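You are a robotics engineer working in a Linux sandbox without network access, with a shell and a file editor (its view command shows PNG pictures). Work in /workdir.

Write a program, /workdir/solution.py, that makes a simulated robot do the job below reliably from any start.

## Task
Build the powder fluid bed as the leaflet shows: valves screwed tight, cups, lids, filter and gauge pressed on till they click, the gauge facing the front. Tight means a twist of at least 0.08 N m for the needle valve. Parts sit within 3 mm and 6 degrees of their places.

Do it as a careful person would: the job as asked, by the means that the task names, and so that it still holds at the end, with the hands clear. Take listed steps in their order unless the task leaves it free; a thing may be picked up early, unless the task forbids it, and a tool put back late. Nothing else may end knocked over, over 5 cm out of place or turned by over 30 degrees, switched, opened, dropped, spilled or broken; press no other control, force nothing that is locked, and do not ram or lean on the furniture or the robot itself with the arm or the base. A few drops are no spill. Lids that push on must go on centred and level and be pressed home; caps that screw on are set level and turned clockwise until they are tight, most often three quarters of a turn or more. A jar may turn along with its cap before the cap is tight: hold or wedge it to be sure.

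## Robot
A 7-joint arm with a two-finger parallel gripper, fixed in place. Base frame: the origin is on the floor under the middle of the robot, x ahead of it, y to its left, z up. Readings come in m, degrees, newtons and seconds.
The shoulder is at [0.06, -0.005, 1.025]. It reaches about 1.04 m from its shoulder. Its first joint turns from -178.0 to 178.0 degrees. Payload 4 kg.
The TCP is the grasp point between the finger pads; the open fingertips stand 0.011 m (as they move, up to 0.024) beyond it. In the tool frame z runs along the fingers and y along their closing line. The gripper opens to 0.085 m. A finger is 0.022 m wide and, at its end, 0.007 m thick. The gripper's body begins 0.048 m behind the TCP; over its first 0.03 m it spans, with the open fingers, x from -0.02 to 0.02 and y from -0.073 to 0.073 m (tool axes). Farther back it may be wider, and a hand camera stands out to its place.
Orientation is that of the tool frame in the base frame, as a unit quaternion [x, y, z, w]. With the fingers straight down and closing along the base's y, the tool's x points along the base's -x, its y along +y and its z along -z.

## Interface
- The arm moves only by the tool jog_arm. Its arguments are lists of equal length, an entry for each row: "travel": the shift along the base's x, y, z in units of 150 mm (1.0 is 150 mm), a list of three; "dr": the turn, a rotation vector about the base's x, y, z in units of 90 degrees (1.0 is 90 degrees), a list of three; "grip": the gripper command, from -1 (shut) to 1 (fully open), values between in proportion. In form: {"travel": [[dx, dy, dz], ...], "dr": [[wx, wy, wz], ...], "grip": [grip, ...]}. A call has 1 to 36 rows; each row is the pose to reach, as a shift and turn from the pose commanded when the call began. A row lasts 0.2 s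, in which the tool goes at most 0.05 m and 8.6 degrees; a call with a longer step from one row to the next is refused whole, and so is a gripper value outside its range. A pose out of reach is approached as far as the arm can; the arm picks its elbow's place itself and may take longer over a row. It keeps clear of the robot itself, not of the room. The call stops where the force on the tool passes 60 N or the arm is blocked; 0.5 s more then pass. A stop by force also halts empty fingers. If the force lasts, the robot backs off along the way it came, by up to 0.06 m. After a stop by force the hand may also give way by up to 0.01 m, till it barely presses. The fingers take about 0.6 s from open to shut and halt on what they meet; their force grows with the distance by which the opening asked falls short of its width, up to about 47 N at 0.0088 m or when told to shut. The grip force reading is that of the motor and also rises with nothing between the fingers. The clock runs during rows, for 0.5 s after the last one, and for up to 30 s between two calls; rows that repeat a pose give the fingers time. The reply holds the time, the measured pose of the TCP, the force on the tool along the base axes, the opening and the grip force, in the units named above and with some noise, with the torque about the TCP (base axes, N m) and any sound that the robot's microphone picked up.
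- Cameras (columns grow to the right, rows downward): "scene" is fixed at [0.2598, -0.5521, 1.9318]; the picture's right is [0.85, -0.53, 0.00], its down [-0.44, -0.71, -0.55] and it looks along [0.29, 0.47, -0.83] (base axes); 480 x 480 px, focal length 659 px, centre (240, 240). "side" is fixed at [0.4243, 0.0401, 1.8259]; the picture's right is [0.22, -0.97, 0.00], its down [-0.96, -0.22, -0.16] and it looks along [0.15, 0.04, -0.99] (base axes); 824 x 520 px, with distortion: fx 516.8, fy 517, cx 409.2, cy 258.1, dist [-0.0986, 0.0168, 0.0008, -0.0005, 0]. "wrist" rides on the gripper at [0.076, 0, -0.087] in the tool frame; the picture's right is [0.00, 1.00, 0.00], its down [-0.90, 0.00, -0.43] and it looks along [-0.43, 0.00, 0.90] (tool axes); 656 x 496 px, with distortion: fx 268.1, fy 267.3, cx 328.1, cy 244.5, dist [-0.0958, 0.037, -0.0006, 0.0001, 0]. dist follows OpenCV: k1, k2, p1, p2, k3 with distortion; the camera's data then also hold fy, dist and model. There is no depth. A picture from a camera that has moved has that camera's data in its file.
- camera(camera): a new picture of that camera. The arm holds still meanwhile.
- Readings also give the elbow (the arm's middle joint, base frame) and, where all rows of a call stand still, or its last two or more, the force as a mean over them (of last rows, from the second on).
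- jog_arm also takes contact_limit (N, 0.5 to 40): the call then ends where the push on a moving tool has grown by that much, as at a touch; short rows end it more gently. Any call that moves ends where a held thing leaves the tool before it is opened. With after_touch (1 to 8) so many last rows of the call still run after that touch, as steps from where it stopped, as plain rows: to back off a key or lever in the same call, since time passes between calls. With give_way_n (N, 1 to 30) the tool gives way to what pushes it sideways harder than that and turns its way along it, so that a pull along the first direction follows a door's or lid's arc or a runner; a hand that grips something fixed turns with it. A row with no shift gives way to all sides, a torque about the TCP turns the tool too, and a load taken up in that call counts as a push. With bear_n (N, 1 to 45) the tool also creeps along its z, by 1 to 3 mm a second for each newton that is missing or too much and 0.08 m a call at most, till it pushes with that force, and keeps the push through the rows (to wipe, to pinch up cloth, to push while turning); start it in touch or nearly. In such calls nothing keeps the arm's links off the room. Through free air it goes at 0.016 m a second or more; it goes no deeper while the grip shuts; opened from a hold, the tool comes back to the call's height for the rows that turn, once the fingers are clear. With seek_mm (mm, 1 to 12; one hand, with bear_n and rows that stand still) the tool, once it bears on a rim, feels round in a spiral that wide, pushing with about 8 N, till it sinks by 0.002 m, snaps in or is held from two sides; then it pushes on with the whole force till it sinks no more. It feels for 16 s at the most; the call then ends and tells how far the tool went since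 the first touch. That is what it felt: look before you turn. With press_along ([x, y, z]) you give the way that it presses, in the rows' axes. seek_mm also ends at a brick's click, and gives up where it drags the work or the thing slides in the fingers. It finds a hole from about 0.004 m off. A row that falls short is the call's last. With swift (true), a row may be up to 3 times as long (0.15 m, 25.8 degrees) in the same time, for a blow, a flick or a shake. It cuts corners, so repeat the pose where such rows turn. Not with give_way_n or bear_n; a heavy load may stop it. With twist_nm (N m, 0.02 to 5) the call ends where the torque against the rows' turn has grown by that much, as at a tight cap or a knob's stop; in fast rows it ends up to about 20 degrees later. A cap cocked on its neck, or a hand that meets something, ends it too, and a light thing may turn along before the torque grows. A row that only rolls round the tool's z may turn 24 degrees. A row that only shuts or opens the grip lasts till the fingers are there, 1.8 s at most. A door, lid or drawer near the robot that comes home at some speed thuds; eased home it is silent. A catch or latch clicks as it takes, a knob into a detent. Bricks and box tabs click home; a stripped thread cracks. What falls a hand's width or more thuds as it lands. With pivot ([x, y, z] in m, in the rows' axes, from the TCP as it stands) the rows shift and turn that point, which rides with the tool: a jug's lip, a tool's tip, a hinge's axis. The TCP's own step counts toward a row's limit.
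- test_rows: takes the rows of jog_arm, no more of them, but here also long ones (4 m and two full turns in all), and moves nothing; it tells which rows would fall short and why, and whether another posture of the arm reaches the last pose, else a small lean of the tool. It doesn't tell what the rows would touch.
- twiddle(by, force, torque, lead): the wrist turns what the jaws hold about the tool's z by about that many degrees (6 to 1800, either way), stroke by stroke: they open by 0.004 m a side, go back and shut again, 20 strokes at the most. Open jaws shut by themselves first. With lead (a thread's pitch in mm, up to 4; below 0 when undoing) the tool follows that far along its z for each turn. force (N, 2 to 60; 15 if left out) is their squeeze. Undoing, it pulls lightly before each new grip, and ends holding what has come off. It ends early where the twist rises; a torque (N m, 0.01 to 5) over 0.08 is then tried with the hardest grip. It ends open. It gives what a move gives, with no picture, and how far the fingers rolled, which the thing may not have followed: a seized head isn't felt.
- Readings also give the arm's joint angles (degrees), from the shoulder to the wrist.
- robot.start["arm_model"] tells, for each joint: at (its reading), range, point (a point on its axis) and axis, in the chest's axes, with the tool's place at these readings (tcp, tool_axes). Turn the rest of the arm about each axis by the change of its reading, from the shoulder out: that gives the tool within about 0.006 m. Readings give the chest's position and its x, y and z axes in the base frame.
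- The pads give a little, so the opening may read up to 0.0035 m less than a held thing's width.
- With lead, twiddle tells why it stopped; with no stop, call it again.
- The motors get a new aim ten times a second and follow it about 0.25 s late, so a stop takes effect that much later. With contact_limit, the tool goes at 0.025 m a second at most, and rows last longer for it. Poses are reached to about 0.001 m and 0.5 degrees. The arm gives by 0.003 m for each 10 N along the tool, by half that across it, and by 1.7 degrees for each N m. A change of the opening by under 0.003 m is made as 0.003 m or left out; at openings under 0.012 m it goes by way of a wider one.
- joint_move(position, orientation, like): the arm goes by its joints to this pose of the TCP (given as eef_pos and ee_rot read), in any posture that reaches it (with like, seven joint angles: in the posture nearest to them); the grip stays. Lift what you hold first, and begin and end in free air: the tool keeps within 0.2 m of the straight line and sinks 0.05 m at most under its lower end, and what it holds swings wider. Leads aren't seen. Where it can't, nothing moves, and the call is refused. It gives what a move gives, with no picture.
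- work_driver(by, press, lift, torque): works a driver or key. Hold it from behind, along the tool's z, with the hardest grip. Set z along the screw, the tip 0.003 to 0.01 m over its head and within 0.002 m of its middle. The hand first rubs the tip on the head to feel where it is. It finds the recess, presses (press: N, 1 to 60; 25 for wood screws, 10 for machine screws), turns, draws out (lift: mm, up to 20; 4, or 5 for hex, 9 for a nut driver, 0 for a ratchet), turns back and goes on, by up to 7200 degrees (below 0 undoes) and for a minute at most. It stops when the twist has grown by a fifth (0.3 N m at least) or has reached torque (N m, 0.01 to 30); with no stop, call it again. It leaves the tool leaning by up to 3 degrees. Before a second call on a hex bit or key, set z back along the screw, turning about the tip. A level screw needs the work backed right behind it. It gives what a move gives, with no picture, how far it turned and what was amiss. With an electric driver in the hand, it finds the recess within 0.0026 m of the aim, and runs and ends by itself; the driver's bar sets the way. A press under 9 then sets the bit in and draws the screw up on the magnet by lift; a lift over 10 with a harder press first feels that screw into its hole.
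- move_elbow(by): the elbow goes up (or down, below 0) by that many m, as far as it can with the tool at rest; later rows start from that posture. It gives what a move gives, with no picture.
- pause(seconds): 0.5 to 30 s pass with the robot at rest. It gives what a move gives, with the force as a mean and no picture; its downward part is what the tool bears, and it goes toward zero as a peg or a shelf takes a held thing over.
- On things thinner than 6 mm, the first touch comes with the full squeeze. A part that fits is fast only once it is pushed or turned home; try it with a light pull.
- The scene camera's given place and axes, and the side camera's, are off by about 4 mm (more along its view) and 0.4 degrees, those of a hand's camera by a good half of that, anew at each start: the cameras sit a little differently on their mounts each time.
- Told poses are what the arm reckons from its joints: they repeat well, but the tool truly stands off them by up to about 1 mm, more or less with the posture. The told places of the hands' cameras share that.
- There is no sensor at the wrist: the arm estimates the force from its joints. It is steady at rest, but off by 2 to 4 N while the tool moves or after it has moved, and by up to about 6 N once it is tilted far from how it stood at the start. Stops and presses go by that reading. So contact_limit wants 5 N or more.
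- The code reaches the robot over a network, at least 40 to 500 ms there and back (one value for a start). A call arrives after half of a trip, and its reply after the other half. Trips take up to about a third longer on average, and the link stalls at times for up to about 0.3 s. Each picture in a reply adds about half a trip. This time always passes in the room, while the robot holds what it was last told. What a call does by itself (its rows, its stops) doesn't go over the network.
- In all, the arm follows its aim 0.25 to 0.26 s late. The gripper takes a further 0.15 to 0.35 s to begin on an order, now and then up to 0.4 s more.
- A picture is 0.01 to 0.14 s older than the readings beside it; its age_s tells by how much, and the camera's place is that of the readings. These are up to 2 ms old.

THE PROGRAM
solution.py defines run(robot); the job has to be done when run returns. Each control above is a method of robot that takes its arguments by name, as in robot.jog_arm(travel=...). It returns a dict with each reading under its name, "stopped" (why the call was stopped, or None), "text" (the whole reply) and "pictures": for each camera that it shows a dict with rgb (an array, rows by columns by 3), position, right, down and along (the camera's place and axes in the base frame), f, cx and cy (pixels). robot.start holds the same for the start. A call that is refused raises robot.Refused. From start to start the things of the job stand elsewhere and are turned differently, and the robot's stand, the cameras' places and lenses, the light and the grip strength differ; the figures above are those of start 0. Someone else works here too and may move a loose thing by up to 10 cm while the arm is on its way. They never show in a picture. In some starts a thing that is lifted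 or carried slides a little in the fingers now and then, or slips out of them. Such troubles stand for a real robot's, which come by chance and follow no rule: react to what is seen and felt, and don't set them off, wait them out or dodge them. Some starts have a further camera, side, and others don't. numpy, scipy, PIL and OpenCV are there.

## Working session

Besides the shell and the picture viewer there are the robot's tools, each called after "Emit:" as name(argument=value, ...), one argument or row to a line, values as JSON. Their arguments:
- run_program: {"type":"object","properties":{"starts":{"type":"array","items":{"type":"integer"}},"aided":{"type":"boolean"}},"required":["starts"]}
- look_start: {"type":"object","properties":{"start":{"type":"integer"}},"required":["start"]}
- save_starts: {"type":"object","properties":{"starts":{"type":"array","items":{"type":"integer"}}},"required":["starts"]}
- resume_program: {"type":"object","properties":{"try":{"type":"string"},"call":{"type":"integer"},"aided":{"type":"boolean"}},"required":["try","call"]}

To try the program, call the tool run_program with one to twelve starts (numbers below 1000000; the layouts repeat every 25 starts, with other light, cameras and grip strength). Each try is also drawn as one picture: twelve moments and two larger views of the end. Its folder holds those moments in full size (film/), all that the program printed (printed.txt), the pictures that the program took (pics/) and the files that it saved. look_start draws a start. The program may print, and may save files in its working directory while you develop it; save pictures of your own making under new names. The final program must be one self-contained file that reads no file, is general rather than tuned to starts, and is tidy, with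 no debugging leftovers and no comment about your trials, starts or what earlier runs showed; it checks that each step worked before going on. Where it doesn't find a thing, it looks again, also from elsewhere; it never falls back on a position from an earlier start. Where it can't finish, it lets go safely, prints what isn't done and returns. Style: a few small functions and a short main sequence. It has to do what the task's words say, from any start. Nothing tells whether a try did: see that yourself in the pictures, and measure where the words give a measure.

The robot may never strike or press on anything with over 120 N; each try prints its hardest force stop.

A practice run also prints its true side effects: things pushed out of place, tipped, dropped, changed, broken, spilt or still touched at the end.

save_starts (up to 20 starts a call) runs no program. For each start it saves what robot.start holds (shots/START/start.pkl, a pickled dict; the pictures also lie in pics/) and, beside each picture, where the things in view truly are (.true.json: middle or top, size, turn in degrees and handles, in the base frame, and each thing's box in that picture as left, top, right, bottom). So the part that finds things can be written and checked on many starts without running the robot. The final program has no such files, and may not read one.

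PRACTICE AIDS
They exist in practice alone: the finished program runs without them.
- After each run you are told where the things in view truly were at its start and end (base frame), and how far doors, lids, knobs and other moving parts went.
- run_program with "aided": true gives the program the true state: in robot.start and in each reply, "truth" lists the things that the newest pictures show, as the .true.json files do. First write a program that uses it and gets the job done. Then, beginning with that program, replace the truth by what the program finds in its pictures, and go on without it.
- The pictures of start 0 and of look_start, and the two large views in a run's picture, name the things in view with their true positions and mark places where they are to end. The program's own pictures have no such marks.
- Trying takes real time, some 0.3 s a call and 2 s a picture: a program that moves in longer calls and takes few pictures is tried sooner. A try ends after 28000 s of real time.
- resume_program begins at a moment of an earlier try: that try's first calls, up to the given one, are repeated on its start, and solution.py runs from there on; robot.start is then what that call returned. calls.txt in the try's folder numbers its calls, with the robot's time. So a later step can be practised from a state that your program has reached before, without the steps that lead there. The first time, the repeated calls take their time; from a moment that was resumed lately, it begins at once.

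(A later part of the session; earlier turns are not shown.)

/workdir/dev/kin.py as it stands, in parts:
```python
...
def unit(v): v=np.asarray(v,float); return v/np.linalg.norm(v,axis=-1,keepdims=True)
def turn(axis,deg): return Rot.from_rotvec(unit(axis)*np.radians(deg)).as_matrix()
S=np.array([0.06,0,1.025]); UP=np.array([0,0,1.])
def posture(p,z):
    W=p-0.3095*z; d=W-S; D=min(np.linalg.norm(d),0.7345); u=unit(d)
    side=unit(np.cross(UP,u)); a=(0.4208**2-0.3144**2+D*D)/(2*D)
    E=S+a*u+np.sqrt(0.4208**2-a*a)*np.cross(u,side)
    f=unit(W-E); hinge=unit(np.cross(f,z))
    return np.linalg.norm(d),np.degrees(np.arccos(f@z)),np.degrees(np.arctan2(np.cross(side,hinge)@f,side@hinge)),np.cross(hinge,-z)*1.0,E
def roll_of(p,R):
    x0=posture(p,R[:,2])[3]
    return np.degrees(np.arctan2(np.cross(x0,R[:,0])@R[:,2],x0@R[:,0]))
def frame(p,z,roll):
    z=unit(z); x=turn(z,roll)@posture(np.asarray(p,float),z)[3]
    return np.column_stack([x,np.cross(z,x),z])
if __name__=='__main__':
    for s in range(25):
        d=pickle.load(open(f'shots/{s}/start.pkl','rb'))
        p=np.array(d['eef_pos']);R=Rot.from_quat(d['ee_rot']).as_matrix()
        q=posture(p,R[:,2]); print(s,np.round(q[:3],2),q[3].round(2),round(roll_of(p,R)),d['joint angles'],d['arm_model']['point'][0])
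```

```bash
cd /workdir && cat > dev/motion1.py <<'EOF'
import numpy as np, os, sys, pickle, time
sys.path.insert(0,'/workdir/dev')
from kin import *
CAM=np.array([0.076,0,-0.087]); LOOK=unit([-0.431,0,0.902])
DOWN=-UP
def lean(p,deg,side=0):
    out=unit([p[0]-S[0],p[1],0]); 
    return unit(DOWN+np.tan(np.radians(deg))*out+np.tan(np.radians(side))*np.cross(UP,out))
class Arm:
    def __init__(s,robot):
        s.r=robot; s.last=robot.start; s.g=1.0 if s.last['width']>0.08 else s.last['width']/0.0425-1
    @property
    def p(s): return np.array(s.last['eef_pos'],float)
    @property
    def R(s): return Rot.from_quat(s.last['ee_rot']).as_matrix()
    def send(s,poses,**kw):
        p0,R0=s.p,s.R
        s.last=s.r.jog_arm(travel=[list((p-p0)/0.15) for p,R in poses],dr=[list(Rot.from_matrix(R@R0.T).as_rotvec(degrees=True)/90) for p,R in poses],grip=[s.g]*len(poses),**kw)
        if s.last['stopped']: print('STOP',s.last['stopped'])
        return s.last
    def go(s,p,R=None,step=0.04,ang=8.0,hold=0,**kw):
        p=np.asarray(p,float); R=s.R if R is None else R
        for _ in range(4):
            p0,R0=s.p,s.R; r0=roll_of(p0,R0); r1=roll_of(p,R)
            if abs(r0+s.last['joint angles'][6])>180: r0-=360*np.sign(r0)
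            n=1
            while True:
                P=[p0+(p-p0)*t for t in np.linspace(0,1,n+1)]
                F=[frame(q,R0[:,2]*(1-t)+R[:,2]*t,r0+(r1-r0)*t) for q,t in zip(P,np.linspace(0,1,n+1))]
                if np.linalg.norm(p-p0)/n<=step and max(np.degrees(Rot.from_matrix(a@b.T).magnitude()) for a,b in zip(F,F[1:]))<=ang: break
                n+=1
            poses=list(zip(P,F))[1:]+[(p,R)]*hold
            s.send(poses[:(20 if n>36-hold else 36)],**kw)
            if n<=36-hold or s.last['stopped']: break
        return s.last
    def err(s,p,R): return ((s.p-p)*1000).round(1),Rot.from_matrix(s.R@R.T).as_rotvec(degrees=True).round(2)
    def grip(s,w,n=1):
        s.g=float(np.clip(w/0.0425-1,-1,1))
        return s.send([(s.p,s.R)]*n)
    def snap(s,name,cam='wrist'):
        r=s.r.camera(camera=cam); r['last']={k:v for k,v in s.last.items() if k not in('pictures','truth')}
        pickle.dump(r,open(name+'.pkl','wb'))
        return r
    def view(s,target,z,roll,dist):
        p=np.array(target,float)
        for _ in range(5):
            R=frame(p,z,roll); p=np.asarray(target)-R@LOOK*dist-R@CAM
        return p,R
def find(truth,name): return [t for t in truth if t['name']==name]
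EOF
cat > solution.py <<'EOF'
import sys; sys.path.insert(0,'/workdir/dev')
from motion1 import *
def run(robot):
    t0=time.time()
    a=Arm(robot); T=robot.start['truth']
    b=np.array(find(T,'fluid bed base')[0]['centre'])
    a.snap('h0s','scene'); 
    p=np.array([0.5,0,1.05]); r=a.go(p,frame(p,DOWN,0)); print(r['joint angles'],r['elbow'])
    r=a.last=robot.move_elbow(by=0.3); print(r['text'])
    k=0
    for roll in (-150,-90,-30,30,90,150):
        p=np.array([b[0]-0.03,b[1]-0.02,0.88]); R=frame(p,DOWN,roll); r=a.go(p,R); print(roll,r['joint angles'],a.err(p,R),r['contact_force'],r['wrist_torque'])
        r=a.go(p,R); print('   ',a.err(p,R))
        a.snap(f'b{k:02d}'); k+=1
    for tl,sd,roll in ((30,0,0),(20,25,0),(20,-25,0),(45,0,0),(-15,0,0)):
        p=np.array([b[0]-0.05,b[1]-0.02,0.88]); R=frame(p,lean(p,tl,sd),roll); r=a.go(p,R); print(roll,r['joint angles'],a.err(p,R),r['contact_force'],r['wrist_torque'])
        a.snap(f'b{k:02d}'); k+=1
    p=np.array([0.6,-0.05,0.95]); r=a.go(p,frame(p,DOWN,0))
    for q,tl,roll in (([0.66,-0.2,0.89],0,0),([0.66,-0.2,0.89],0,90),([0.66,-0.2,0.89],0,-90),([0.74,-0.18,0.87],10,0),([0.68,-0.2,0.86],10,150)):
        p=np.array(q); R=frame(p,lean(p,tl),roll); r=a.go(p,R); print(roll,r['joint angles'],a.err(p,R))
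        a.snap(f't{k:02d}'); k+=1
    p=np.array([0.6,-0.05,0.98]); r=a.go(p,frame(p,DOWN,0))
    p=np.array([0.55,0.3,0.98]); r=a.go(p,frame(p,DOWN,0))
    for q,tl,roll in (([0.63,0.43,0.90],20,0),([0.63,0.43,0.90],20,90),([0.63,0.43,0.90],20,-90),([0.58,0.40,0.86],45,0)):
        p=np.array(q); R=frame(p,lean(p,tl),roll); r=a.go(p,R); print(roll,r['joint angles'],a.err(p,R))
        a.snap(f'c{k:02d}'); k+=1
    p=np.array([0.5,0.2,1.0]); r=a.go(p,frame(p,DOWN,0))
    cam=robot.start['pictures']['scene']
    p=np.array([0.42,-0.30,1.15]); 
    for i,(tl,roll) in enumerate(((0,0),(0,60),(0,-60),(0,120),(0,-120),(60,0))):
        R=frame(p,lean(p,tl),roll); r=a.go(p,R); print(roll,r['joint angles'],a.err(p,R))
        a.snap(f'h{i+1}s','scene'); a.snap(f'h{i+1}d','side')
    for w in (0.06,0.04,0.02,0.0):
        r=a.grip(w); print(w,r['width'],r['gripper_force'],r['time']); a.snap(f'g{int(w*1000):02d}')
    print('real',time.time()-t0)
EOF
```

```text
(no output)
```

Emit:
run_program(
  starts=[0],
  aided=true,
)

```text
start 0: the simulator could not run this start; take another
```

```bash
cd /workdir && ls runs && ls -la runs/* | tail -60; cat runs/*/printed.txt | tail -40; ls; ps aux | head -20
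```

```text
003_start0
004_start0
runs/003_start0:
total 11492
drwxr-xr-x 4 agent agent   4096 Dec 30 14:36 .
drwxr-xr-x 4 agent agent   4096 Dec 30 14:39 ..
-rw-r--r-- 1 agent agent 978862 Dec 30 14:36 base1.pkl
-rw-r--r-- 1 agent agent 978862 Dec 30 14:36 base2.pkl
-rw-r--r-- 1 agent agent    459 Jan  1  1970 calls.txt
-rw-r--r-- 1 agent agent 978863 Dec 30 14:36 cups1.pkl
-rw-r--r-- 1 agent agent 978863 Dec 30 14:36 cups2.pkl
-rw-r--r-- 1 agent agent 978863 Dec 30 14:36 cups3.pkl
drwxr-xr-x 2 agent agent   4096 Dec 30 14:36 film
-rw-r--r-- 1 agent agent 967303 Jan  1  1970 film.png
-rw-r--r-- 1 agent agent 978862 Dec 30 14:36 leaf1.pkl
-rw-r--r-- 1 agent agent 978862 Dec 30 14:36 leaf2.pkl
-rw-r--r-- 1 agent agent 978862 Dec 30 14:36 leaf3.pkl
drwxr-xr-x 2 agent agent   4096 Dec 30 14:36 pics
-rw-r--r-- 1 agent agent   2288 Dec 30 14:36 printed.txt
-rw-r--r-- 1 agent agent   3315 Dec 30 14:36 solution.py
-rw-r--r-- 1 agent agent 978864 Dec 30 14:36 tray1.pkl
-rw-r--r-- 1 agent agent 978864 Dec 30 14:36 tray2.pkl
-rw-r--r-- 1 agent agent 978864 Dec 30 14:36 tray3.pkl

runs/004_start0:
total 10304
drwxr-xr-x 4 agent agent   4096 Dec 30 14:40 .
drwxr-xr-x 4 agent agent   4096 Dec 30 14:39 ..
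drwxr-xr-x 2 agent agent   4096 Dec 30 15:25 .link
-rw-r--r-- 1 agent agent 979913 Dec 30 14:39 b00.pkl
-rw-r--r-- 1 agent agent 979912 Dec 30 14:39 b01.pkl
-rw-r--r-- 1 agent agent 979908 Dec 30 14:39 b02.pkl
-rw-r--r-- 1 agent agent 979918 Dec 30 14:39 b03.pkl
-rw-r--r-- 1 agent agent 979919 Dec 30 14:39 b04.pkl
-rw-r--r-- 1 agent agent 979916 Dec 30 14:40 b05.pkl
-rw-r--r-- 1 agent agent 979913 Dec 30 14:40 b06.pkl
-rw-r--r-- 1 agent agent 979922 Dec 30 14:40 b07.pkl
-rw-r--r-- 1 agent agent 979912 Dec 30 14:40 b08.pkl
-rw-r--r-- 1 agent agent 979915 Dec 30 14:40 b09.pkl
-rw-r--r-- 1 agent agent 695484 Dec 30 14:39 h0s.pkl
drwxr-xr-x 2 agent agent   4096 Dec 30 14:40 pics
-rw-r--r-- 1 agent agent   2289 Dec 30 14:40 printed.txt
-rw-r--r-- 1 agent agent   2207 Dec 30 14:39 solution.py
eef_pos: [0.546, 0.3175, 1.0093]
ee_rot: [0.004, 1.0, 0.002, 0.006]
contact_force: [-2.5, -1.4, 1.2]
wrist_torque: [0.04, -0.43, -0.19]
width: 0.0851
gripper_force: 0.1
joint angles: [7.7, 60.6, -87.2, 55.8, 64.3, 103.5, 113.7]
elbow: [0.422, 0.0369, 1.237]
joints allow a turn about the tool's z of: [310.0, -60.0]
chest position: [0.0, 0.0, 1.0247]
chest axes: [[1.0, 0.0, 0.0], [0.0, 1.0, 0.0], [0.0, 0.0, 1.0]]
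[3.2, 18.4, 4.9, 83.5, -1.7, 78.3, 1.8] [0.1928, 0.0021, 1.4239]
time: 6.9
eef_pos: [0.5006, -0.0, 1.0504]
ee_rot: [1.0, 0.0, -0.001, -0.001]
contact_force: [-1.6, 1.4, 0.5]
wrist_torque: [-0.39, -0.41, -0.13]
width: 0.0851
gripper_force: 0.0
joint angles: [3.2, 18.4, 4.8, 83.4, -1.7, 78.3, 1.7]
elbow: [0.1928, 0.0021, 1.4239]
out of reach, approached as far as the arm can: row 1
chest position: [0.0, 0.0, 1.0247]
chest axes: [[1.0, 0.0, 0.0], [0.0, 1.0, 0.0], [0.0, 0.0, 1.0]]
-150 [-5.2, 49.6, -29.9, 67.3, 23.6, 69.1, 134.8] (array([-0.6,  0.8, -0.3]), array([ 0.18,  0.32, -0.09])) [-2.4, -0.4, 1.4] [-0.11, -0.64, 0.05]
    (array([ 0.1,  0. , -0.2]), array([-0.04, -0.23, -0.2 ]))
-90 [1.1, 47.0, -15.8, 67.9, 12.5, 66.8, 82.1] (array([-0.3, -0.6,  0.1]), array([-0.01,  0.16,  0.25])) [-2.2, -0.8, 1.2] [0.1, -0.48, -0.13]
    (array([0.1, 0.2, 0.6]), array([-0.09,  0.07, -0.08]))
-30 [8.9, 45.8, 0.0, 68.4, 0.1, 65.7, 30.0] (array([ 0.4, -0.1, -0.2]), array([-0.11, -0.04, -0.1 ])) [0.1, 0.8, 1.1] [-0.42, 0.04, -0.24]
    (array([-0.4,  0.4, -0.4]), array([-0.11, -0.04,  0.16]))
30 [15.8, 45.8, 14.1, 69.1, -11.1, 66.2, -22.3] (array([-0.3, -0.8,  0.2]), array([ 0.09, -0.13,  0.14])) [-2.6, 0.4, -0.3] [-0.17, -0.36, -0.19]
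    (array([0.3, 0.3, 0.2]), array([-0.43,  0.2 ,  0.02]))
90 [22.6, 47.3, 28.1, 69.6, -22.0, 68.0, -75.6] (array([ 0.4, -0.4, -0.6]), array([ 0.1 , -0.24, -0.4 ])) [-3.0, -0.5, -0.3] [-0.13, -0.66, 0.1]
    (array([-0.5,  0.2,  0.5]), array([ 0.1 , -0.24,  0.25]))
150 [28.9, 50.5, 42.5, 69.3, -33.2, 72.3, -128.6] (array([ 0. ,  0.6, -0.2]), array([ 0.07,  0.15, -0.21])) [-2.6, 0.4, -0.7] [-0.29, -0.39, -0.26]
    (array([ 0.5, -0.9, -0.1]), array([ 0.07,  0.15, -0.1 ]))
0 [8.9, 30.1, -0.4, 109.8, -0.3, 10.2, 0.8] (array([-0.4,  0.8,  0.2]), array([-0.09,  0.11,  0.28])) [-3.0, 1.6, -0.6] [-0.11, -0.42, -0.29]
0 [-15.3, 38.6, -15.5, 94.8, -29.8, 38.1, -10.2] (array([-0.4, -0.3,  0.4]), array([-0.19,  0.01, -0.04])) [-2.3, -0.2, 1.5] [-0.06, -0.29, -0.43]
0 [31.0, 37.7, 11.0, 95.2, 34.2, 39.5, 7.3] (array([ 0.2,  0.4, -0.8]), array([-0.13,  0.11,  0.2 ])) [-2.4, -0.4, -0.9] [-0.23, -0.52, 0.03]
0 [53.1, 48.7, 67.1, 125.7, 56.9, -46.6, 105.6] (array([0.4, 0.1, 0.1]), array([ 0.08, -0.3 ,  0.14])) [-2.1, 3.4, 0.2] [-0.32, -0.32, -0.68]
dev
pics
runs
shots
solution.py
start0
v
USER       PID %CPU %MEM    VSZ   RSS TTY      STAT START   TIME COMMAND
root         1  0.1  0.3  64660 12824 ?        S<Ll 14:31   0:21 /process_api --firecracker-init --addr 0.0.0.0:2024 --max-ws-buffer-size 32768 --block-local-connections --log-vsock-port 5002 --control-vsock-port 5001 --listen-vsock-port 2024 --tcp-readiness-only --auth-required
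root         2  0.0  0.0      0     0 ?        S    14:31   0:00 [kthreadd]
root         3  0.0  0.0      0     0 ?        S    14:31   0:00 [pool_workqueue_release]
root         4  0.0  0.0      0     0 ?        I<   14:31   0:00 [kworker/R-rcu_gp]
root         5  0.0  0.0      0     0 ?        I<   14:31   0:00 [kworker/R-sync_wq]
root         6  0.0  0.0      0     0 ?        I<   14:31   0:00 [kworker/R-kvfree_rcu_reclaim]
root         7  0.0  0.0      0     0 ?        I<   14:31   0:00 [kworker/R-slub_flushwq]
root         8  0.0  0.0      0     0 ?        I<   14:31   0:00 [kworker/R-netns]
root        10  0.0  0.0      0     0 ?        I<   14:31   0:00 [kworker/0:0H-kblockd]
root        12  0.0  0.0      0     0 ?        I    14:31   0:00 [kworker/u8:0-events_unbound]
root        13  0.0  0.0      0     0 ?        I<   14:31   0:00 [kworker/R-mm_percpu_wq]
root        14  0.0  0.0      0     0 ?        S    14:31   0:00 [ksoftirqd/0]
root        15  0.0  0.0      0     0 ?        I    14:31   0:00 [rcu_preempt]
root        16  0.0  0.0      0     0 ?        S    14:31   0:00 [rcu_exp_par_gp_kthread_worker/0]
root        17  0.0  0.0      0     0 ?        S    14:31   0:00 [rcu_exp_gp_kthread_worker]
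root        18  0.0  0.0      0     0 ?        S    14:31   0:00 [migration/0]
root        19  0.0  0.0      0     0 ?        I<   14:31   0:00 [kworker/R-vmap_drain]
root        20  0.0  0.0      0     0 ?        I<   14:31   0:00 [kworker/R-vmap_drain_helpers]
root        21  0.0  0.0      0     0 ?        S    14:31   0:00 [cpuhp/0]
```

```bash
cd /workdir
python3 - <<'EOF'
import re
s=open('dev/kin.py').read()
s=s[:s.index('def roll_of')]+'''def frame(p,z,roll):
    z=unit(z); w=np.asarray(p,float)-0.3095*z-S; out=unit([w[0],w[1],0])
    x=turn(z,roll)@unit(out-(out@z)/(1-z[2])*(z-UP))
    return np.column_stack([x,np.cross(z,x),z])
def roll_of(p,R):
    x0=frame(p,R[:,2],0)[:,0]
    return np.degrees(np.arctan2(np.cross(x0,R[:,0])@R[:,2],x0@R[:,0]))
'''
open('dev/kin.py','w').write(s)
EOF
python3 -c "
import sys; sys.path.insert(0,'dev')
from motion1 import *
p=np.array([.6,.1,.9])
for t in (0,30,60): 
    R=frame(p,lean(p,t,10),20); print(R.round(2),np.linalg.det(R),roll_of(p,R),abs(R.T@R-np.eye(3)).max())
"
cat > solution.py <<'EOF'
import sys; sys.path.insert(0,'/workdir/dev')
from motion1 import *
def run(robot):
    t0=time.time()
    a=Arm(robot); T=robot.start['truth']
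    p=np.array([0.5,0,1.05]); r=a.go(p,frame(p,DOWN,0)); print(r['joint angles'],r['elbow'])
    k=10
    for q,tl,roll in (([0.66,-0.2,0.89],0,0),([0.66,-0.2,0.89],0,90),([0.66,-0.2,0.89],0,-90),([0.72,-0.18,0.87],10,0),([0.68,-0.2,0.86],10,150)):
        p=np.array(q); R=frame(p,lean(p,tl),roll); r=a.go(p,R); print(roll,r['joint angles'],a.err(p,R))
        a.snap(f't{k:02d}'); k+=1
    p=np.array([0.6,-0.05,0.98]); r=a.go(p,frame(p,DOWN,0))
    p=np.array([0.55,0.3,0.98]); r=a.go(p,frame(p,DOWN,0))
    for q,tl,roll in (([0.63,0.43,0.90],20,0),([0.63,0.43,0.90],20,90),([0.63,0.43,0.90],20,-90),([0.58,0.40,0.86],15,140)):
        p=np.array(q); R=frame(p,lean(p,tl),roll); r=a.go(p,R); print(roll,r['joint angles'],a.err(p,R))
        a.snap(f'c{k:02d}'); k+=1
    p=np.array([0.5,0.2,1.0]); r=a.go(p,frame(p,DOWN,0))
    p=np.array([0.46,-0.20,1.15]); 
    for i,(tl,sd,roll) in enumerate(((0,0,0),(0,0,60),(0,0,-60),(0,0,120),(0,45,0),(0,45,90),(0,45,-90))):
        R=frame(p,lean(p,tl,sd),roll); r=a.go(p,R); print(roll,r['joint angles'],a.err(p,R))
        a.snap(f'h{i+1}s','scene'); a.snap(f'h{i+1}d','side')
    p=np.array([0.66,0.05,1.0]); r=a.go(p,frame(p,lean(p,40),0))
    for w in (0.085,0.06,0.04,0.02,0.0):
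        r=a.grip(w); print(w,r['width'],r['gripper_force'],r['time']); a.snap(f'g{int(w*1000):02d}')
    print(r['text'])
    print(robot.test_rows(travel=[[0,0,-1.0],[3,0,0]],dr=[[0,0,0],[0,0,0]],grip=[1,1]))
    print('real',time.time()-t0)
EOF
```

```text
[[ 0.96 -0.26 -0.03]
 [-0.25 -0.95  0.17]
 [-0.08 -0.16 -0.98]] 1.0000000000000002 20.0 2.220446049250313e-16
[[ 0.87 -0.19  0.46]
 [-0.33 -0.91  0.24]
 [ 0.37 -0.36 -0.86]] 1.0 20.0 4.8580663033289856e-17
[[ 0.55 -0.01  0.83]
 [-0.38 -0.89  0.24]
 [ 0.74 -0.45 -0.5 ]] 1.0 20.0 2.220446049250313e-16
```

Emit:
run_program(
  starts=[0],
  aided=true,
)

```text
start 0: the program ran to its end; ended at 104 s after 55 calls; force stops 0; side effects: none; picture: runs/005_start0/film.png
truly, at the start (base frame, m): fluid bed base middle [0.671, 0.112, 0.765], turned -144.0 degrees; porous disc middle [0.574, 0.482, 0.763], turned 27.0 degrees; porous disc middle [0.604, 0.423, 0.763], turned 27.0 degrees; porous disc middle [0.633, 0.364, 0.763], turned 27.0 degrees; powder cup middle [0.752, 0.43, 0.788], turned -63.0 degrees; cup lid middle [0.673, -0.188, 0.765], turned -78.0 degrees; needle valve middle [0.592, -0.144, 0.772], turned -78.0 degrees; powder cup middle [0.699, 0.537, 0.788], turned -63.0 degrees; cup lid middle [0.704, -0.252, 0.765], turned -164.0 degrees; needle valve middle [0.604, -0.203, 0.772], turned -78.0 degrees; powder cup middle [0.672, 0.457, 0.788], turned -63.0 degrees; cup lid middle [0.659, -0.124, 0.765], turned -78.0 degrees; needle valve middle [0.617, -0.262, 0.772], turned -78.0 degrees; air gauge middle [0.758, -0.216, 0.787], turned -78.0 degrees; air filter middle [0.717, -0.153, 0.766], turned -168.0 degrees
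truly, at the end (base frame, m): fluid bed base middle [0.671, 0.112, 0.765], turned -144.0 degrees; porous disc middle [0.574, 0.482, 0.763], turned 27.0 degrees; porous disc middle [0.604, 0.423, 0.763], turned 27.0 degrees; porous disc middle [0.633, 0.364, 0.763], turned 27.0 degrees; powder cup middle [0.752, 0.43, 0.788], turned -63.0 degrees; cup lid middle [0.673, -0.188, 0.765], turned -78.0 degrees; needle valve middle [0.592, -0.144, 0.772], turned -78.0 degrees; powder cup middle [0.699, 0.537, 0.788], turned -63.0 degrees; cup lid middle [0.704, -0.252, 0.765], turned -164.0 degrees; needle valve middle [0.604, -0.203, 0.772], turned -78.0 degrees; powder cup middle [0.672, 0.457, 0.788], turned -63.0 degrees; cup lid middle [0.659, -0.124, 0.765], turned -78.0 degrees; needle valve middle [0.617, -0.262, 0.772], turned -78.0 degrees; air gauge middle [0.758, -0.216, 0.787], turned -78.0 degrees; air filter middle [0.717, -0.153, 0.766], turned -168.0 degrees; valve and lid board middle [0.671, -0.189, 0.753], turned -78.0 degrees
fall short': 'row 2 (row 2: joint 4 at its end (1 is at the shoulder); short by 0.143 m and 0.0 degrees; no clear posture reaches the last pose from here)', 'truth': [{'name': 'fluid bed base', 'centre': [0.671, 0.112, 0.765], 'size': [0.32, 0.14, 0.05], 'yaw': -144.0, 'tilt': 0, 'foot_top_z': [0.74, 0.79]}, {'name': 'porous disc', 'centre': [0.574, 0.482, 0.763], 'size': [0.034, 0.034, 0.01], 'yaw': 27.0, 'tilt': 0, 'foot_top_z': [0.758, 0.768]}, {'name': 'porous disc', 'centre': [0.604, 0.423, 0.763], 'size': [0.034, 0.034, 0.01], 'yaw': 27.0, 'tilt': 0, 'foot_top_z': [0.758, 0.768]}, {'name': 'porous disc', 'centre': [0.633, 0.364, 0.763], 'size': [0.034, 0.034, 0.01], 'yaw': 27.0, 'tilt': 0, 'foot_top_z': [0.758, 0.768]}, {'name':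 'powder cup', 'centre': [0.752, 0.43, 0.788], 'size': [0.051, 0.051, 0.072], 'yaw': -63.0, 'tilt': 0, 'foot_top_z': [0.752, 0.824]}, {'name': 'cup lid', 'centre': [0.673, -0.188, 0.765], 'size': [0.052, 0.052, 0.027], 'yaw': -78.0, 'tilt': 0, 'foot_top_z': [0.752, 0.779]}, {'name': 'needle valve', 'centre': [0.592, -0.144, 0.772], 'size': [0.026, 0.026, 0.034], 'yaw': -78.0, 'tilt': 0, 'foot_top_z': [0.755, 0.789]}, {'name': 'powder cup', 'centre': [0.699, 0.537, 0.788], 'size': [0.051, 0.051, 0.072], 'yaw': -63.0, 'tilt': 0, 'foot_top_z': [0.752, 0.824]}, {'name': 'cup lid', 'centre': [0.704, -0.252, 0.765], 'size': [0.052, 0.052, 0.027], 'yaw': -164.0, 'tilt': 0, 'foot_top_z': [0.752, 0.779]}, {'name': 'needle valve', 'centre': [0.604, -0.203, 0.772], 'size': [0.026, 0.026, 0.034], 'yaw': -78.0, 'tilt': 0, 'foot_top_z': [0.755, 0.789]}, {'name': 'powder cup', 'centre': [0.672, 0.457, 0.788], 'size': [0.051, 0.051, 0.072], 'yaw': -63.0, 'tilt': 0, 'foot_top_z': [0.752, 0.824]}, {'name': 'cup lid', 'centre': [0.659, -0.124, 0.765], 'size': [0.052, 0.052, 0.027], 'yaw': -78.0, 'tilt': 0, 'foot_top_z': [0.752, 0.779]}, {'name': 'needle valve', 'centre': [0.617, -0.262, 0.772], 'size': [0.026, 0.026, 0.034], 'yaw': -78.0, 'tilt': 0, 'foot_top_z': [0.755, 0.789]}, {'name': 'air gauge', 'centre': [0.758, -0.216, 0.787], 'size': [0.04, 0.02, 0.065], 'yaw': -78.0, 'tilt': 0, 'foot_top_z': [0.755, 0.82]}, {'name': 'air filter', 'centre': [0.717, -0.153, 0.766], 'size': [0.028, 0.028, 0.067], 'yaw': -168.0, 'tilt': 90, 'foot_top_z': [0.752, 0.78]}, {'name': 'valve and lid board', 'centre': [0.671, -0.189, 0.753], 'size': [0.2, 0.22, 0.027], 'yaw': -78.0, 'tilt': 0, 'foot_top_z': [0.74, 0.767]}], 'pictures': {}}
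real 50.22734546661377
```

```bash
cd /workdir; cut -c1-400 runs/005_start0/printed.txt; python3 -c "
import pickle,cv2,numpy as np
L=lambda n,c:pickle.load(open('runs/005_start0/'+n+'.pkl','rb'))['pictures'][c]['rgb'][:,:,::-1]
cv2.imwrite('v/a.png',np.vstack([np.hstack([L(f'h{i}s','scene') for i in (1,2,3,4)]),np.hstack([L(f'h{i}s','scene') for i in (5,6,7,7)])]))
cv2.imwrite('v/b.png',np.vstack([np.hstack([L(n,'wrist') for n in r]) for r in (('t10','t11','t13'),('t14','c15','c18'))]))
"
```

```text
[3.1, 18.4, 4.9, 83.5, -1.8, 78.5, 1.6] [0.1928, 0.0021, 1.4239]
0 [-14.5, 51.6, 10.0, 54.8, -8.2, 74.0, 4.7] (array([ 0.9,  0.3, -0.2]), array([-0.06, -0.34,  0.13]))
90 [-7.2, 53.1, 28.7, 54.9, -23.4, 76.9, -77.5] (array([-0.5,  0.4,  0.7]), array([ 0.25,  0.04, -0.12]))
-90 [-22.5, 52.2, -9.6, 54.2, 7.7, 74.0, 86.1] (array([ 0. , -0.5, -0.8]), array([ 0.07, -0.09,  0.04]))
0 [-11.6, 52.6, 9.1, 57.3, -8.6, 60.7, 5.0] (array([-0.1, -0.5, -0.3]), array([-0.05,  0.06,  0.14]))
150 [1.8, 53.4, 42.7, 68.3, -39.3, 62.0, -126.3] (array([0.1, 0.9, 1. ]), array([ 0.02,  0.3 , -0.15]))
0 [35.0, 48.8, -3.5, 62.0, 2.9, 49.6, -0.9] (array([ 1. , -0.9,  0.6]), array([-0.1 ,  0.39,  0.42]))
90 [45.3, 48.9, 18.0, 62.9, -17.7, 50.5, -79.9] (array([-0.4,  0.5,  0.4]), array([-0.17, -0.05, -0.4 ]))
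-90 [26.2, 50.9, -24.1, 61.9, 24.3, 51.3, 76.4] (array([ 0.3, -0.4, -0.6]), array([-0.02,  0.14,  0.32]))
140 [52.6, 48.3, 29.5, 74.5, -30.1, 49.3, -119.9] (array([ 0.1, -0.1,  0.1]), array([ 0.05,  0.12, -0.16]))
0 [-11.4, 18.9, 24.1, 65.7, -7.9, 96.9, 6.8] (array([-0.1,  0.6, -0.4]), array([ 0.2 , -0.16, -0.03]))
60 [-4.0, 20.5, 37.1, 65.3, -12.4, 98.1, -49.2] (array([ 0.4, -0.7,  0.2]), array([ 0.24,  0.09, -0.11]))
-60 [-18.0, 18.4, 13.4, 65.4, -4.0, 96.5, 63.7] (array([-0.6,  0.5, -0.1]), array([-0.22, -0.07,  0.03]))
120 [2.9, 21.9, 48.5, 66.0, -16.2, 98.5, -106.1] (array([0.9, 0. , 0. ]), array([-0.36,  0.01, -0.55]))
0 [-37.9, 26.8, 25.5, 70.7, -49.0, 110.0, 4.4] (array([-1.1, -0.8,  0.4]), array([-0.17, -0.17,  0.14]))
90 [-34.5, 27.4, 31.0, 71.2, -51.1, 111.4, -84.3] (array([ 0.4,  1.1, -0.4]), array([ 0.  , -0.15, -0.03]))
-90 [-52.7, 26.1, 0.2, 70.2, -40.8, 103.4, 87.9] (array([ 0. , -0.9, -0.2]), array([-0.26, -0.28,  0.1 ]))
0.085 0.0851 0.0 95.6
0.06 0.0604 0.1 97.4
0.04 0.0403 0.0 99.4
0.02 0.0205 0.1 101.2
0.0 0.0 35.2 103.1
time: 103.1
eef_pos: [0.6598, 0.0502, 1.0005]
ee_rot: [0.939, 0.039, 0.343, -0.016]
contact_force: [-3.7, 1.7, 0.5]
mean force: [-3.87, 1.69, 0.55]
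wrist_torque: [-0.22, -0.57, -0.33]
width: 0.0
gripper_force: 35.2
joint angles: [13.2, 20.3, 11.5, 105.4, -17.9, 15.2, 16.5]
elbow: [0.2051, 0.028, 1.419]
joints allow a turn about the tool's z of: [240.0, -230.0]
chest position: [0.0, 0.0, 1.0247]
chest axes: [[1.0, 0.0, 0.0], [0.0, 1.0, 0.0], [0.0, 0.0, 1.0]]
{'stopped': None, 'text': 'would fall short: row 2 (row 2: joint 4 at its end (1 is at the shoulder); short by 0.143 m and 0.0 degrees; no clear posture reaches the last pose from here)', 'would fall short': 'row 2 (row 2: joint 4 at its end (1 is at the shoulder); short by 0.143 m and 0.0 degrees; no clear posture reaches the last pose from here)', 'truth': [{'name': 'fluid bed base', 'centre': [
real 50.22734546661377
```

View /workdir/v/a.png

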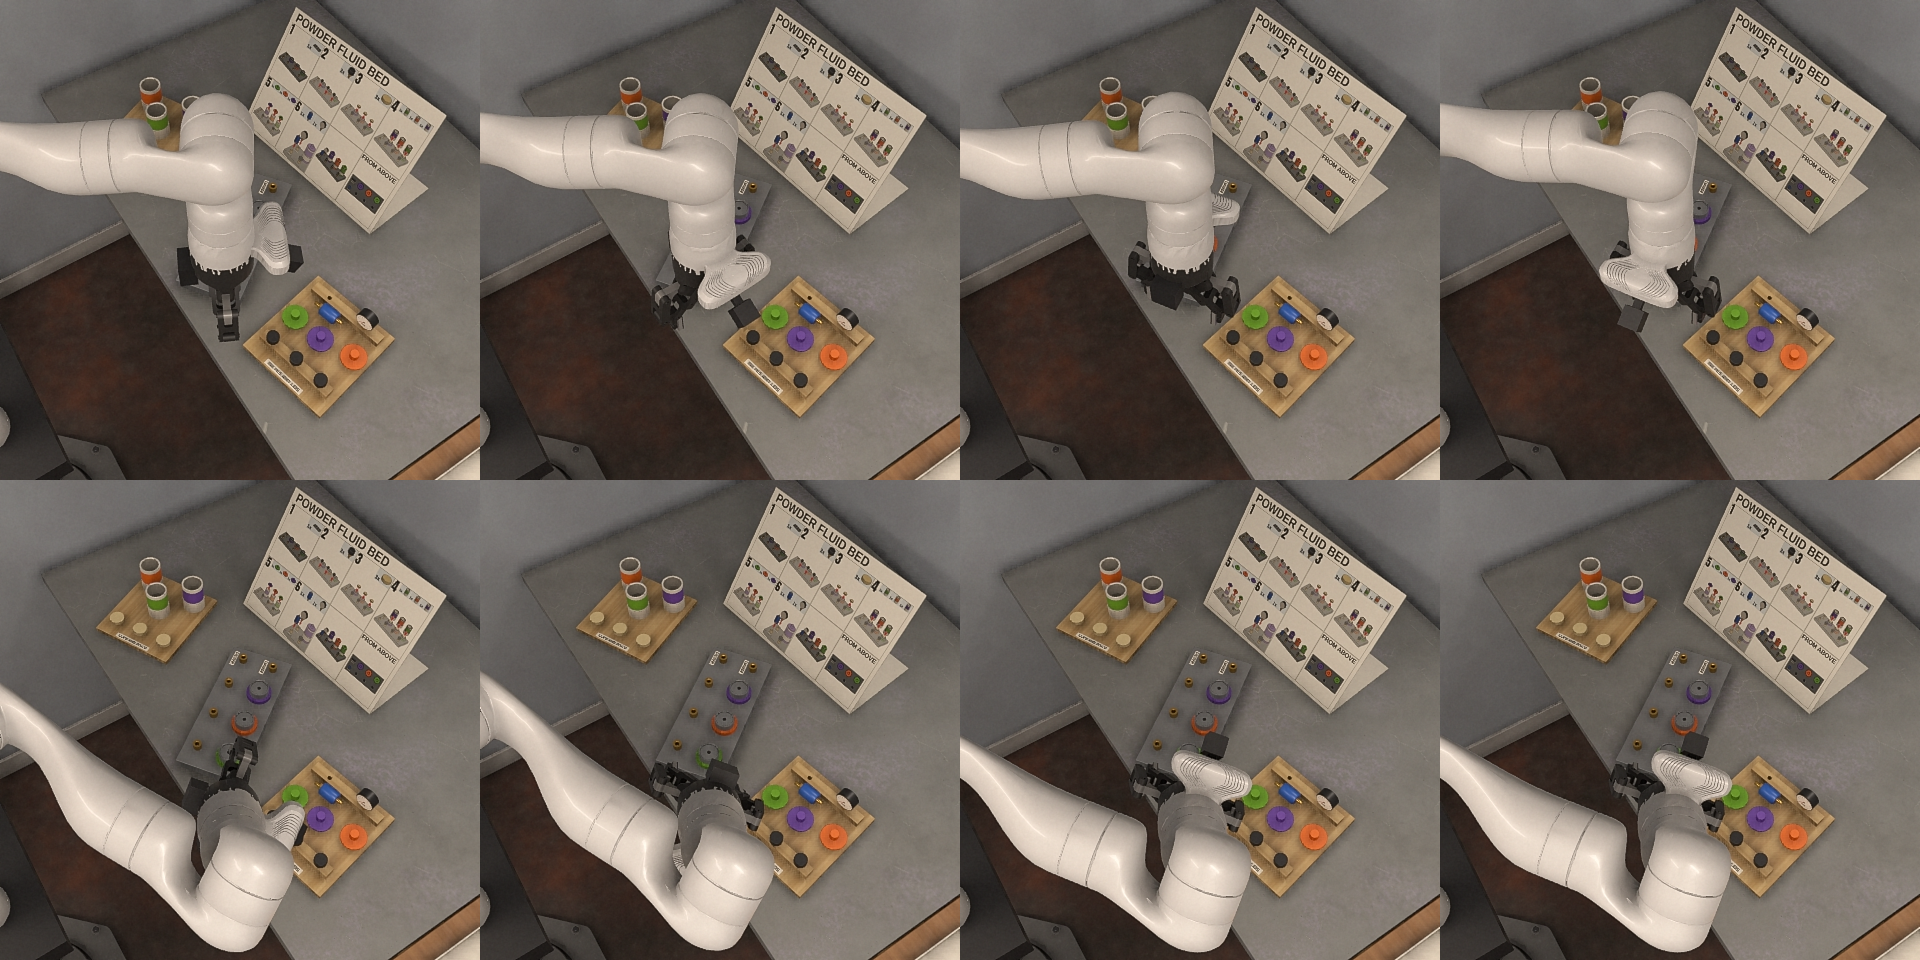

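View /workdir/v/b.png

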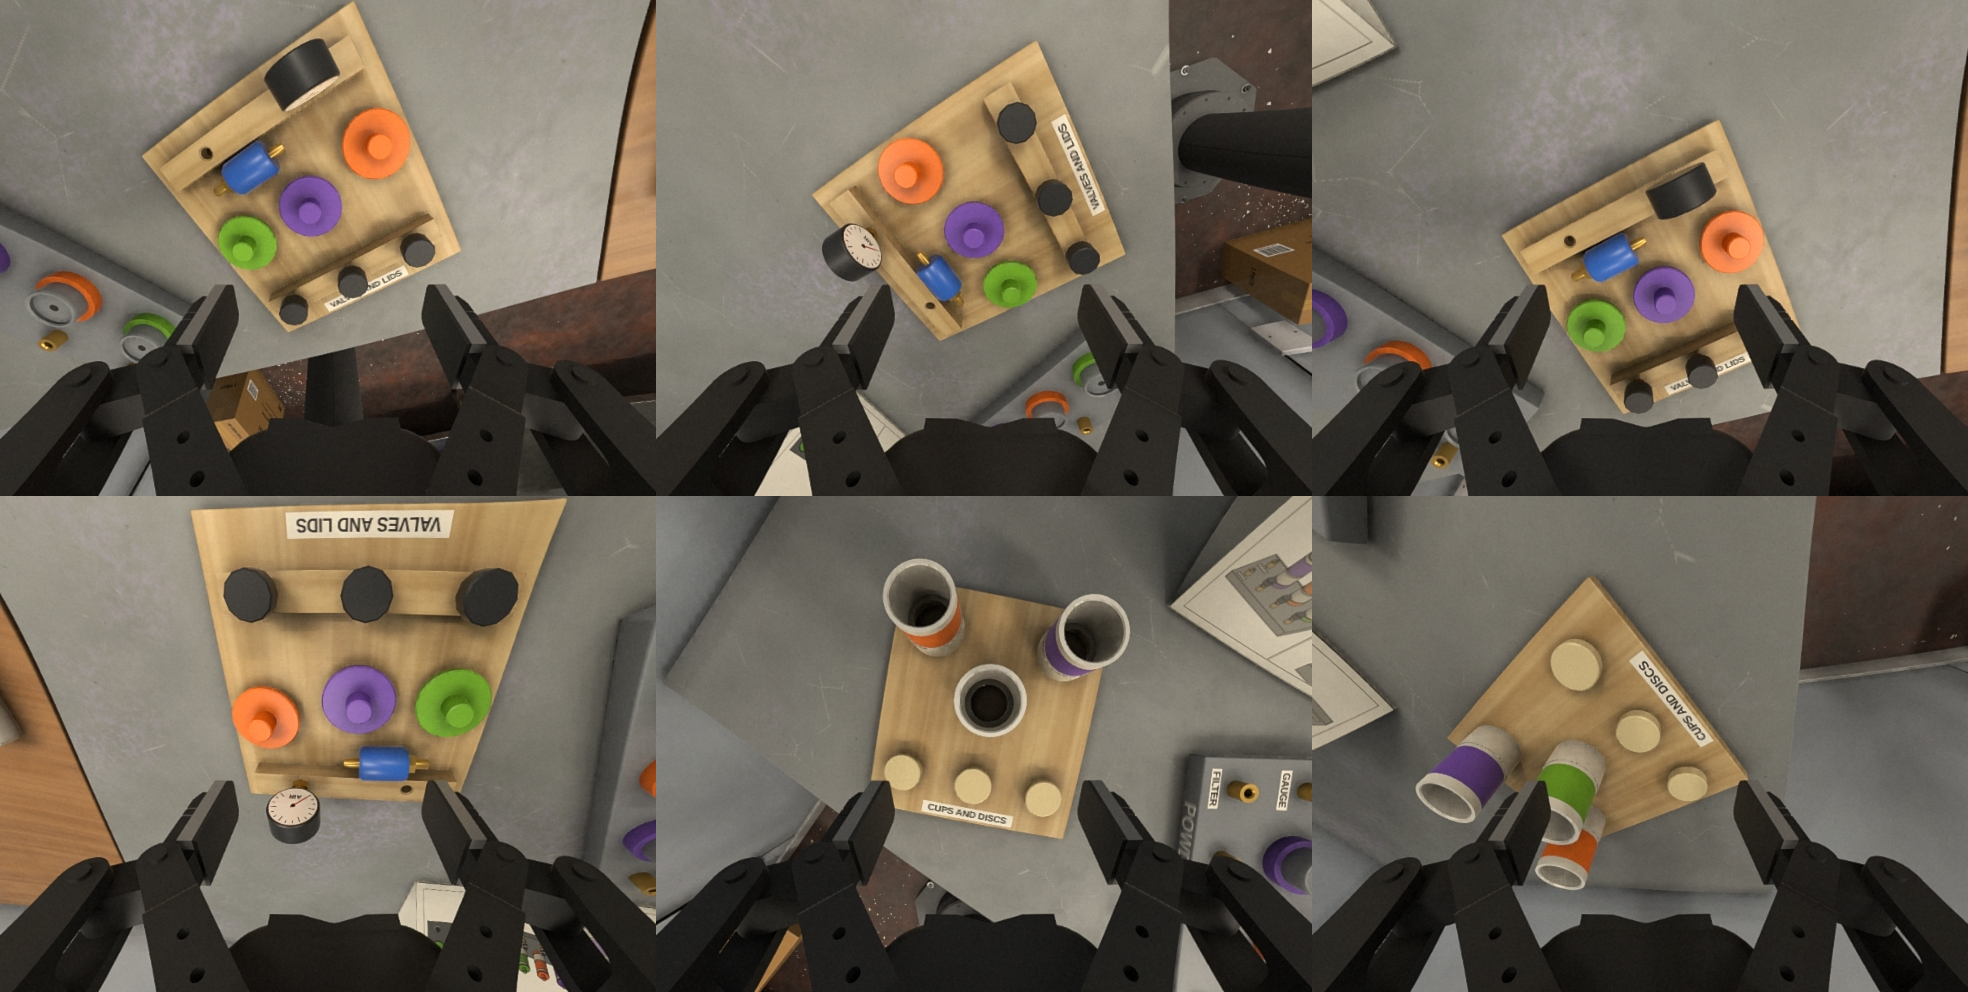

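```bash
cd /workdir && df -h . /tmp | cat; python3 - <<'EOF'
s=open('dev/motion1.py').read()
s=s.replace("        pickle.dump(r,open(name+'.pkl','wb'))\n","        import cv2,copy\n        q=copy.deepcopy(r); q['pictures'][cam]['rgb']=cv2.imencode('.png',q['pictures'][cam]['rgb'])[1]\n        pickle.dump(q,open(name+'.pkl','wb'))\n")
open('dev/motion1.py','w').write(s)
EOF
cat > solution.py <<'EOF'
import sys; sys.path.insert(0,'/workdir/dev')
from motion1 import *
def reach(p):
    for t in range(0,50,3):
        if posture(p,lean(p,t))[0]<0.70: return t
    return 50
def run(robot):
    a=Arm(robot); T=robot.start['truth']; log=[]
    p=np.array([0.52,0,1.05]); R=frame(p,DOWN,0)
    try:
        a.last=robot.joint_move(position=list(p),orientation=list(Rot.from_matrix(R).as_quat()),like=[0,20,0,82,0,78,0])
    except robot.Refused as e:
        print('refused',e); a.go(p,R)
    print(a.last['joint angles'],a.last['time'],a.last['stopped'])
    for k,az in enumerate((35,0,-35)):
        p=np.array([0.06+0.56*np.cos(np.radians(az)),0.56*np.sin(np.radians(az)),1.03]); r=a.go(p,frame(p,lean(p,18),0)); r=a.snap(f's{k}')
        T=T+[t for t in r['truth'] if not any(t['name']==u['name'] and t['centre']==u['centre'] for u in T)]
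    def look(name,c,roll,h=0.89,tilt=0,back=0.035):
        c=np.array([c[0],c[1],h]); tl=max(tilt,reach(c)); R=frame(c,lean(c,tl),roll)
        p=c-R[:,2]*(h-0.77)*np.tan(np.radians(tl))*0.5-R[:,0]*back; p[2]=h
        R=frame(p,lean(p,max(tilt,reach(p))),roll)
        if np.linalg.norm(p-a.p)>0.15: a.go(a.p*[1,1,0]+[0,0,0.93]-0.05*unit(a.p*[1,1,0]),None)
        r=a.go(p,R); a.snap(name)
        if np.linalg.norm(a.p-p)>0.003: print(name,'short',a.err(p,R),r['joint angles'])
    b=np.array(find(T,'fluid bed base')[0]['centre']); b[0]=min(b[0],0.68)
    lying=[t for t in T if t['tilt']>10]
    v=np.mean([t['centre'] for t in find(T,'cup lid')],0)
    look('v0',v,0); look('v1',v,100)
    for k,t in enumerate(lying):
        if 'cup' not in t['name']: look(f'l{k}a',t['centre'],60,0.85); look(f'l{k}b',t['centre'],-60,0.85)
    for k,(roll,tilt) in enumerate(((-120,0),(0,0),(0,20),(120,0))): look(f'b{k}',b,roll,0.88,tilt,0.02)
    d=np.mean([t['centre'] for t in find(T,'porous disc')],0); c=np.mean([t['centre'] for t in find(T,'powder cup')],0)
    look('d0',d,90,0.88); look('c0',c,0,0.90); look('c1',c,-100,0.90)
EOF
```

```text
Filesystem      Size  Used Avail Use% Mounted on
/dev/vda        252G  1.6G   80G   2% /
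/dev/vda        252G  1.6G   80G   2% /
```

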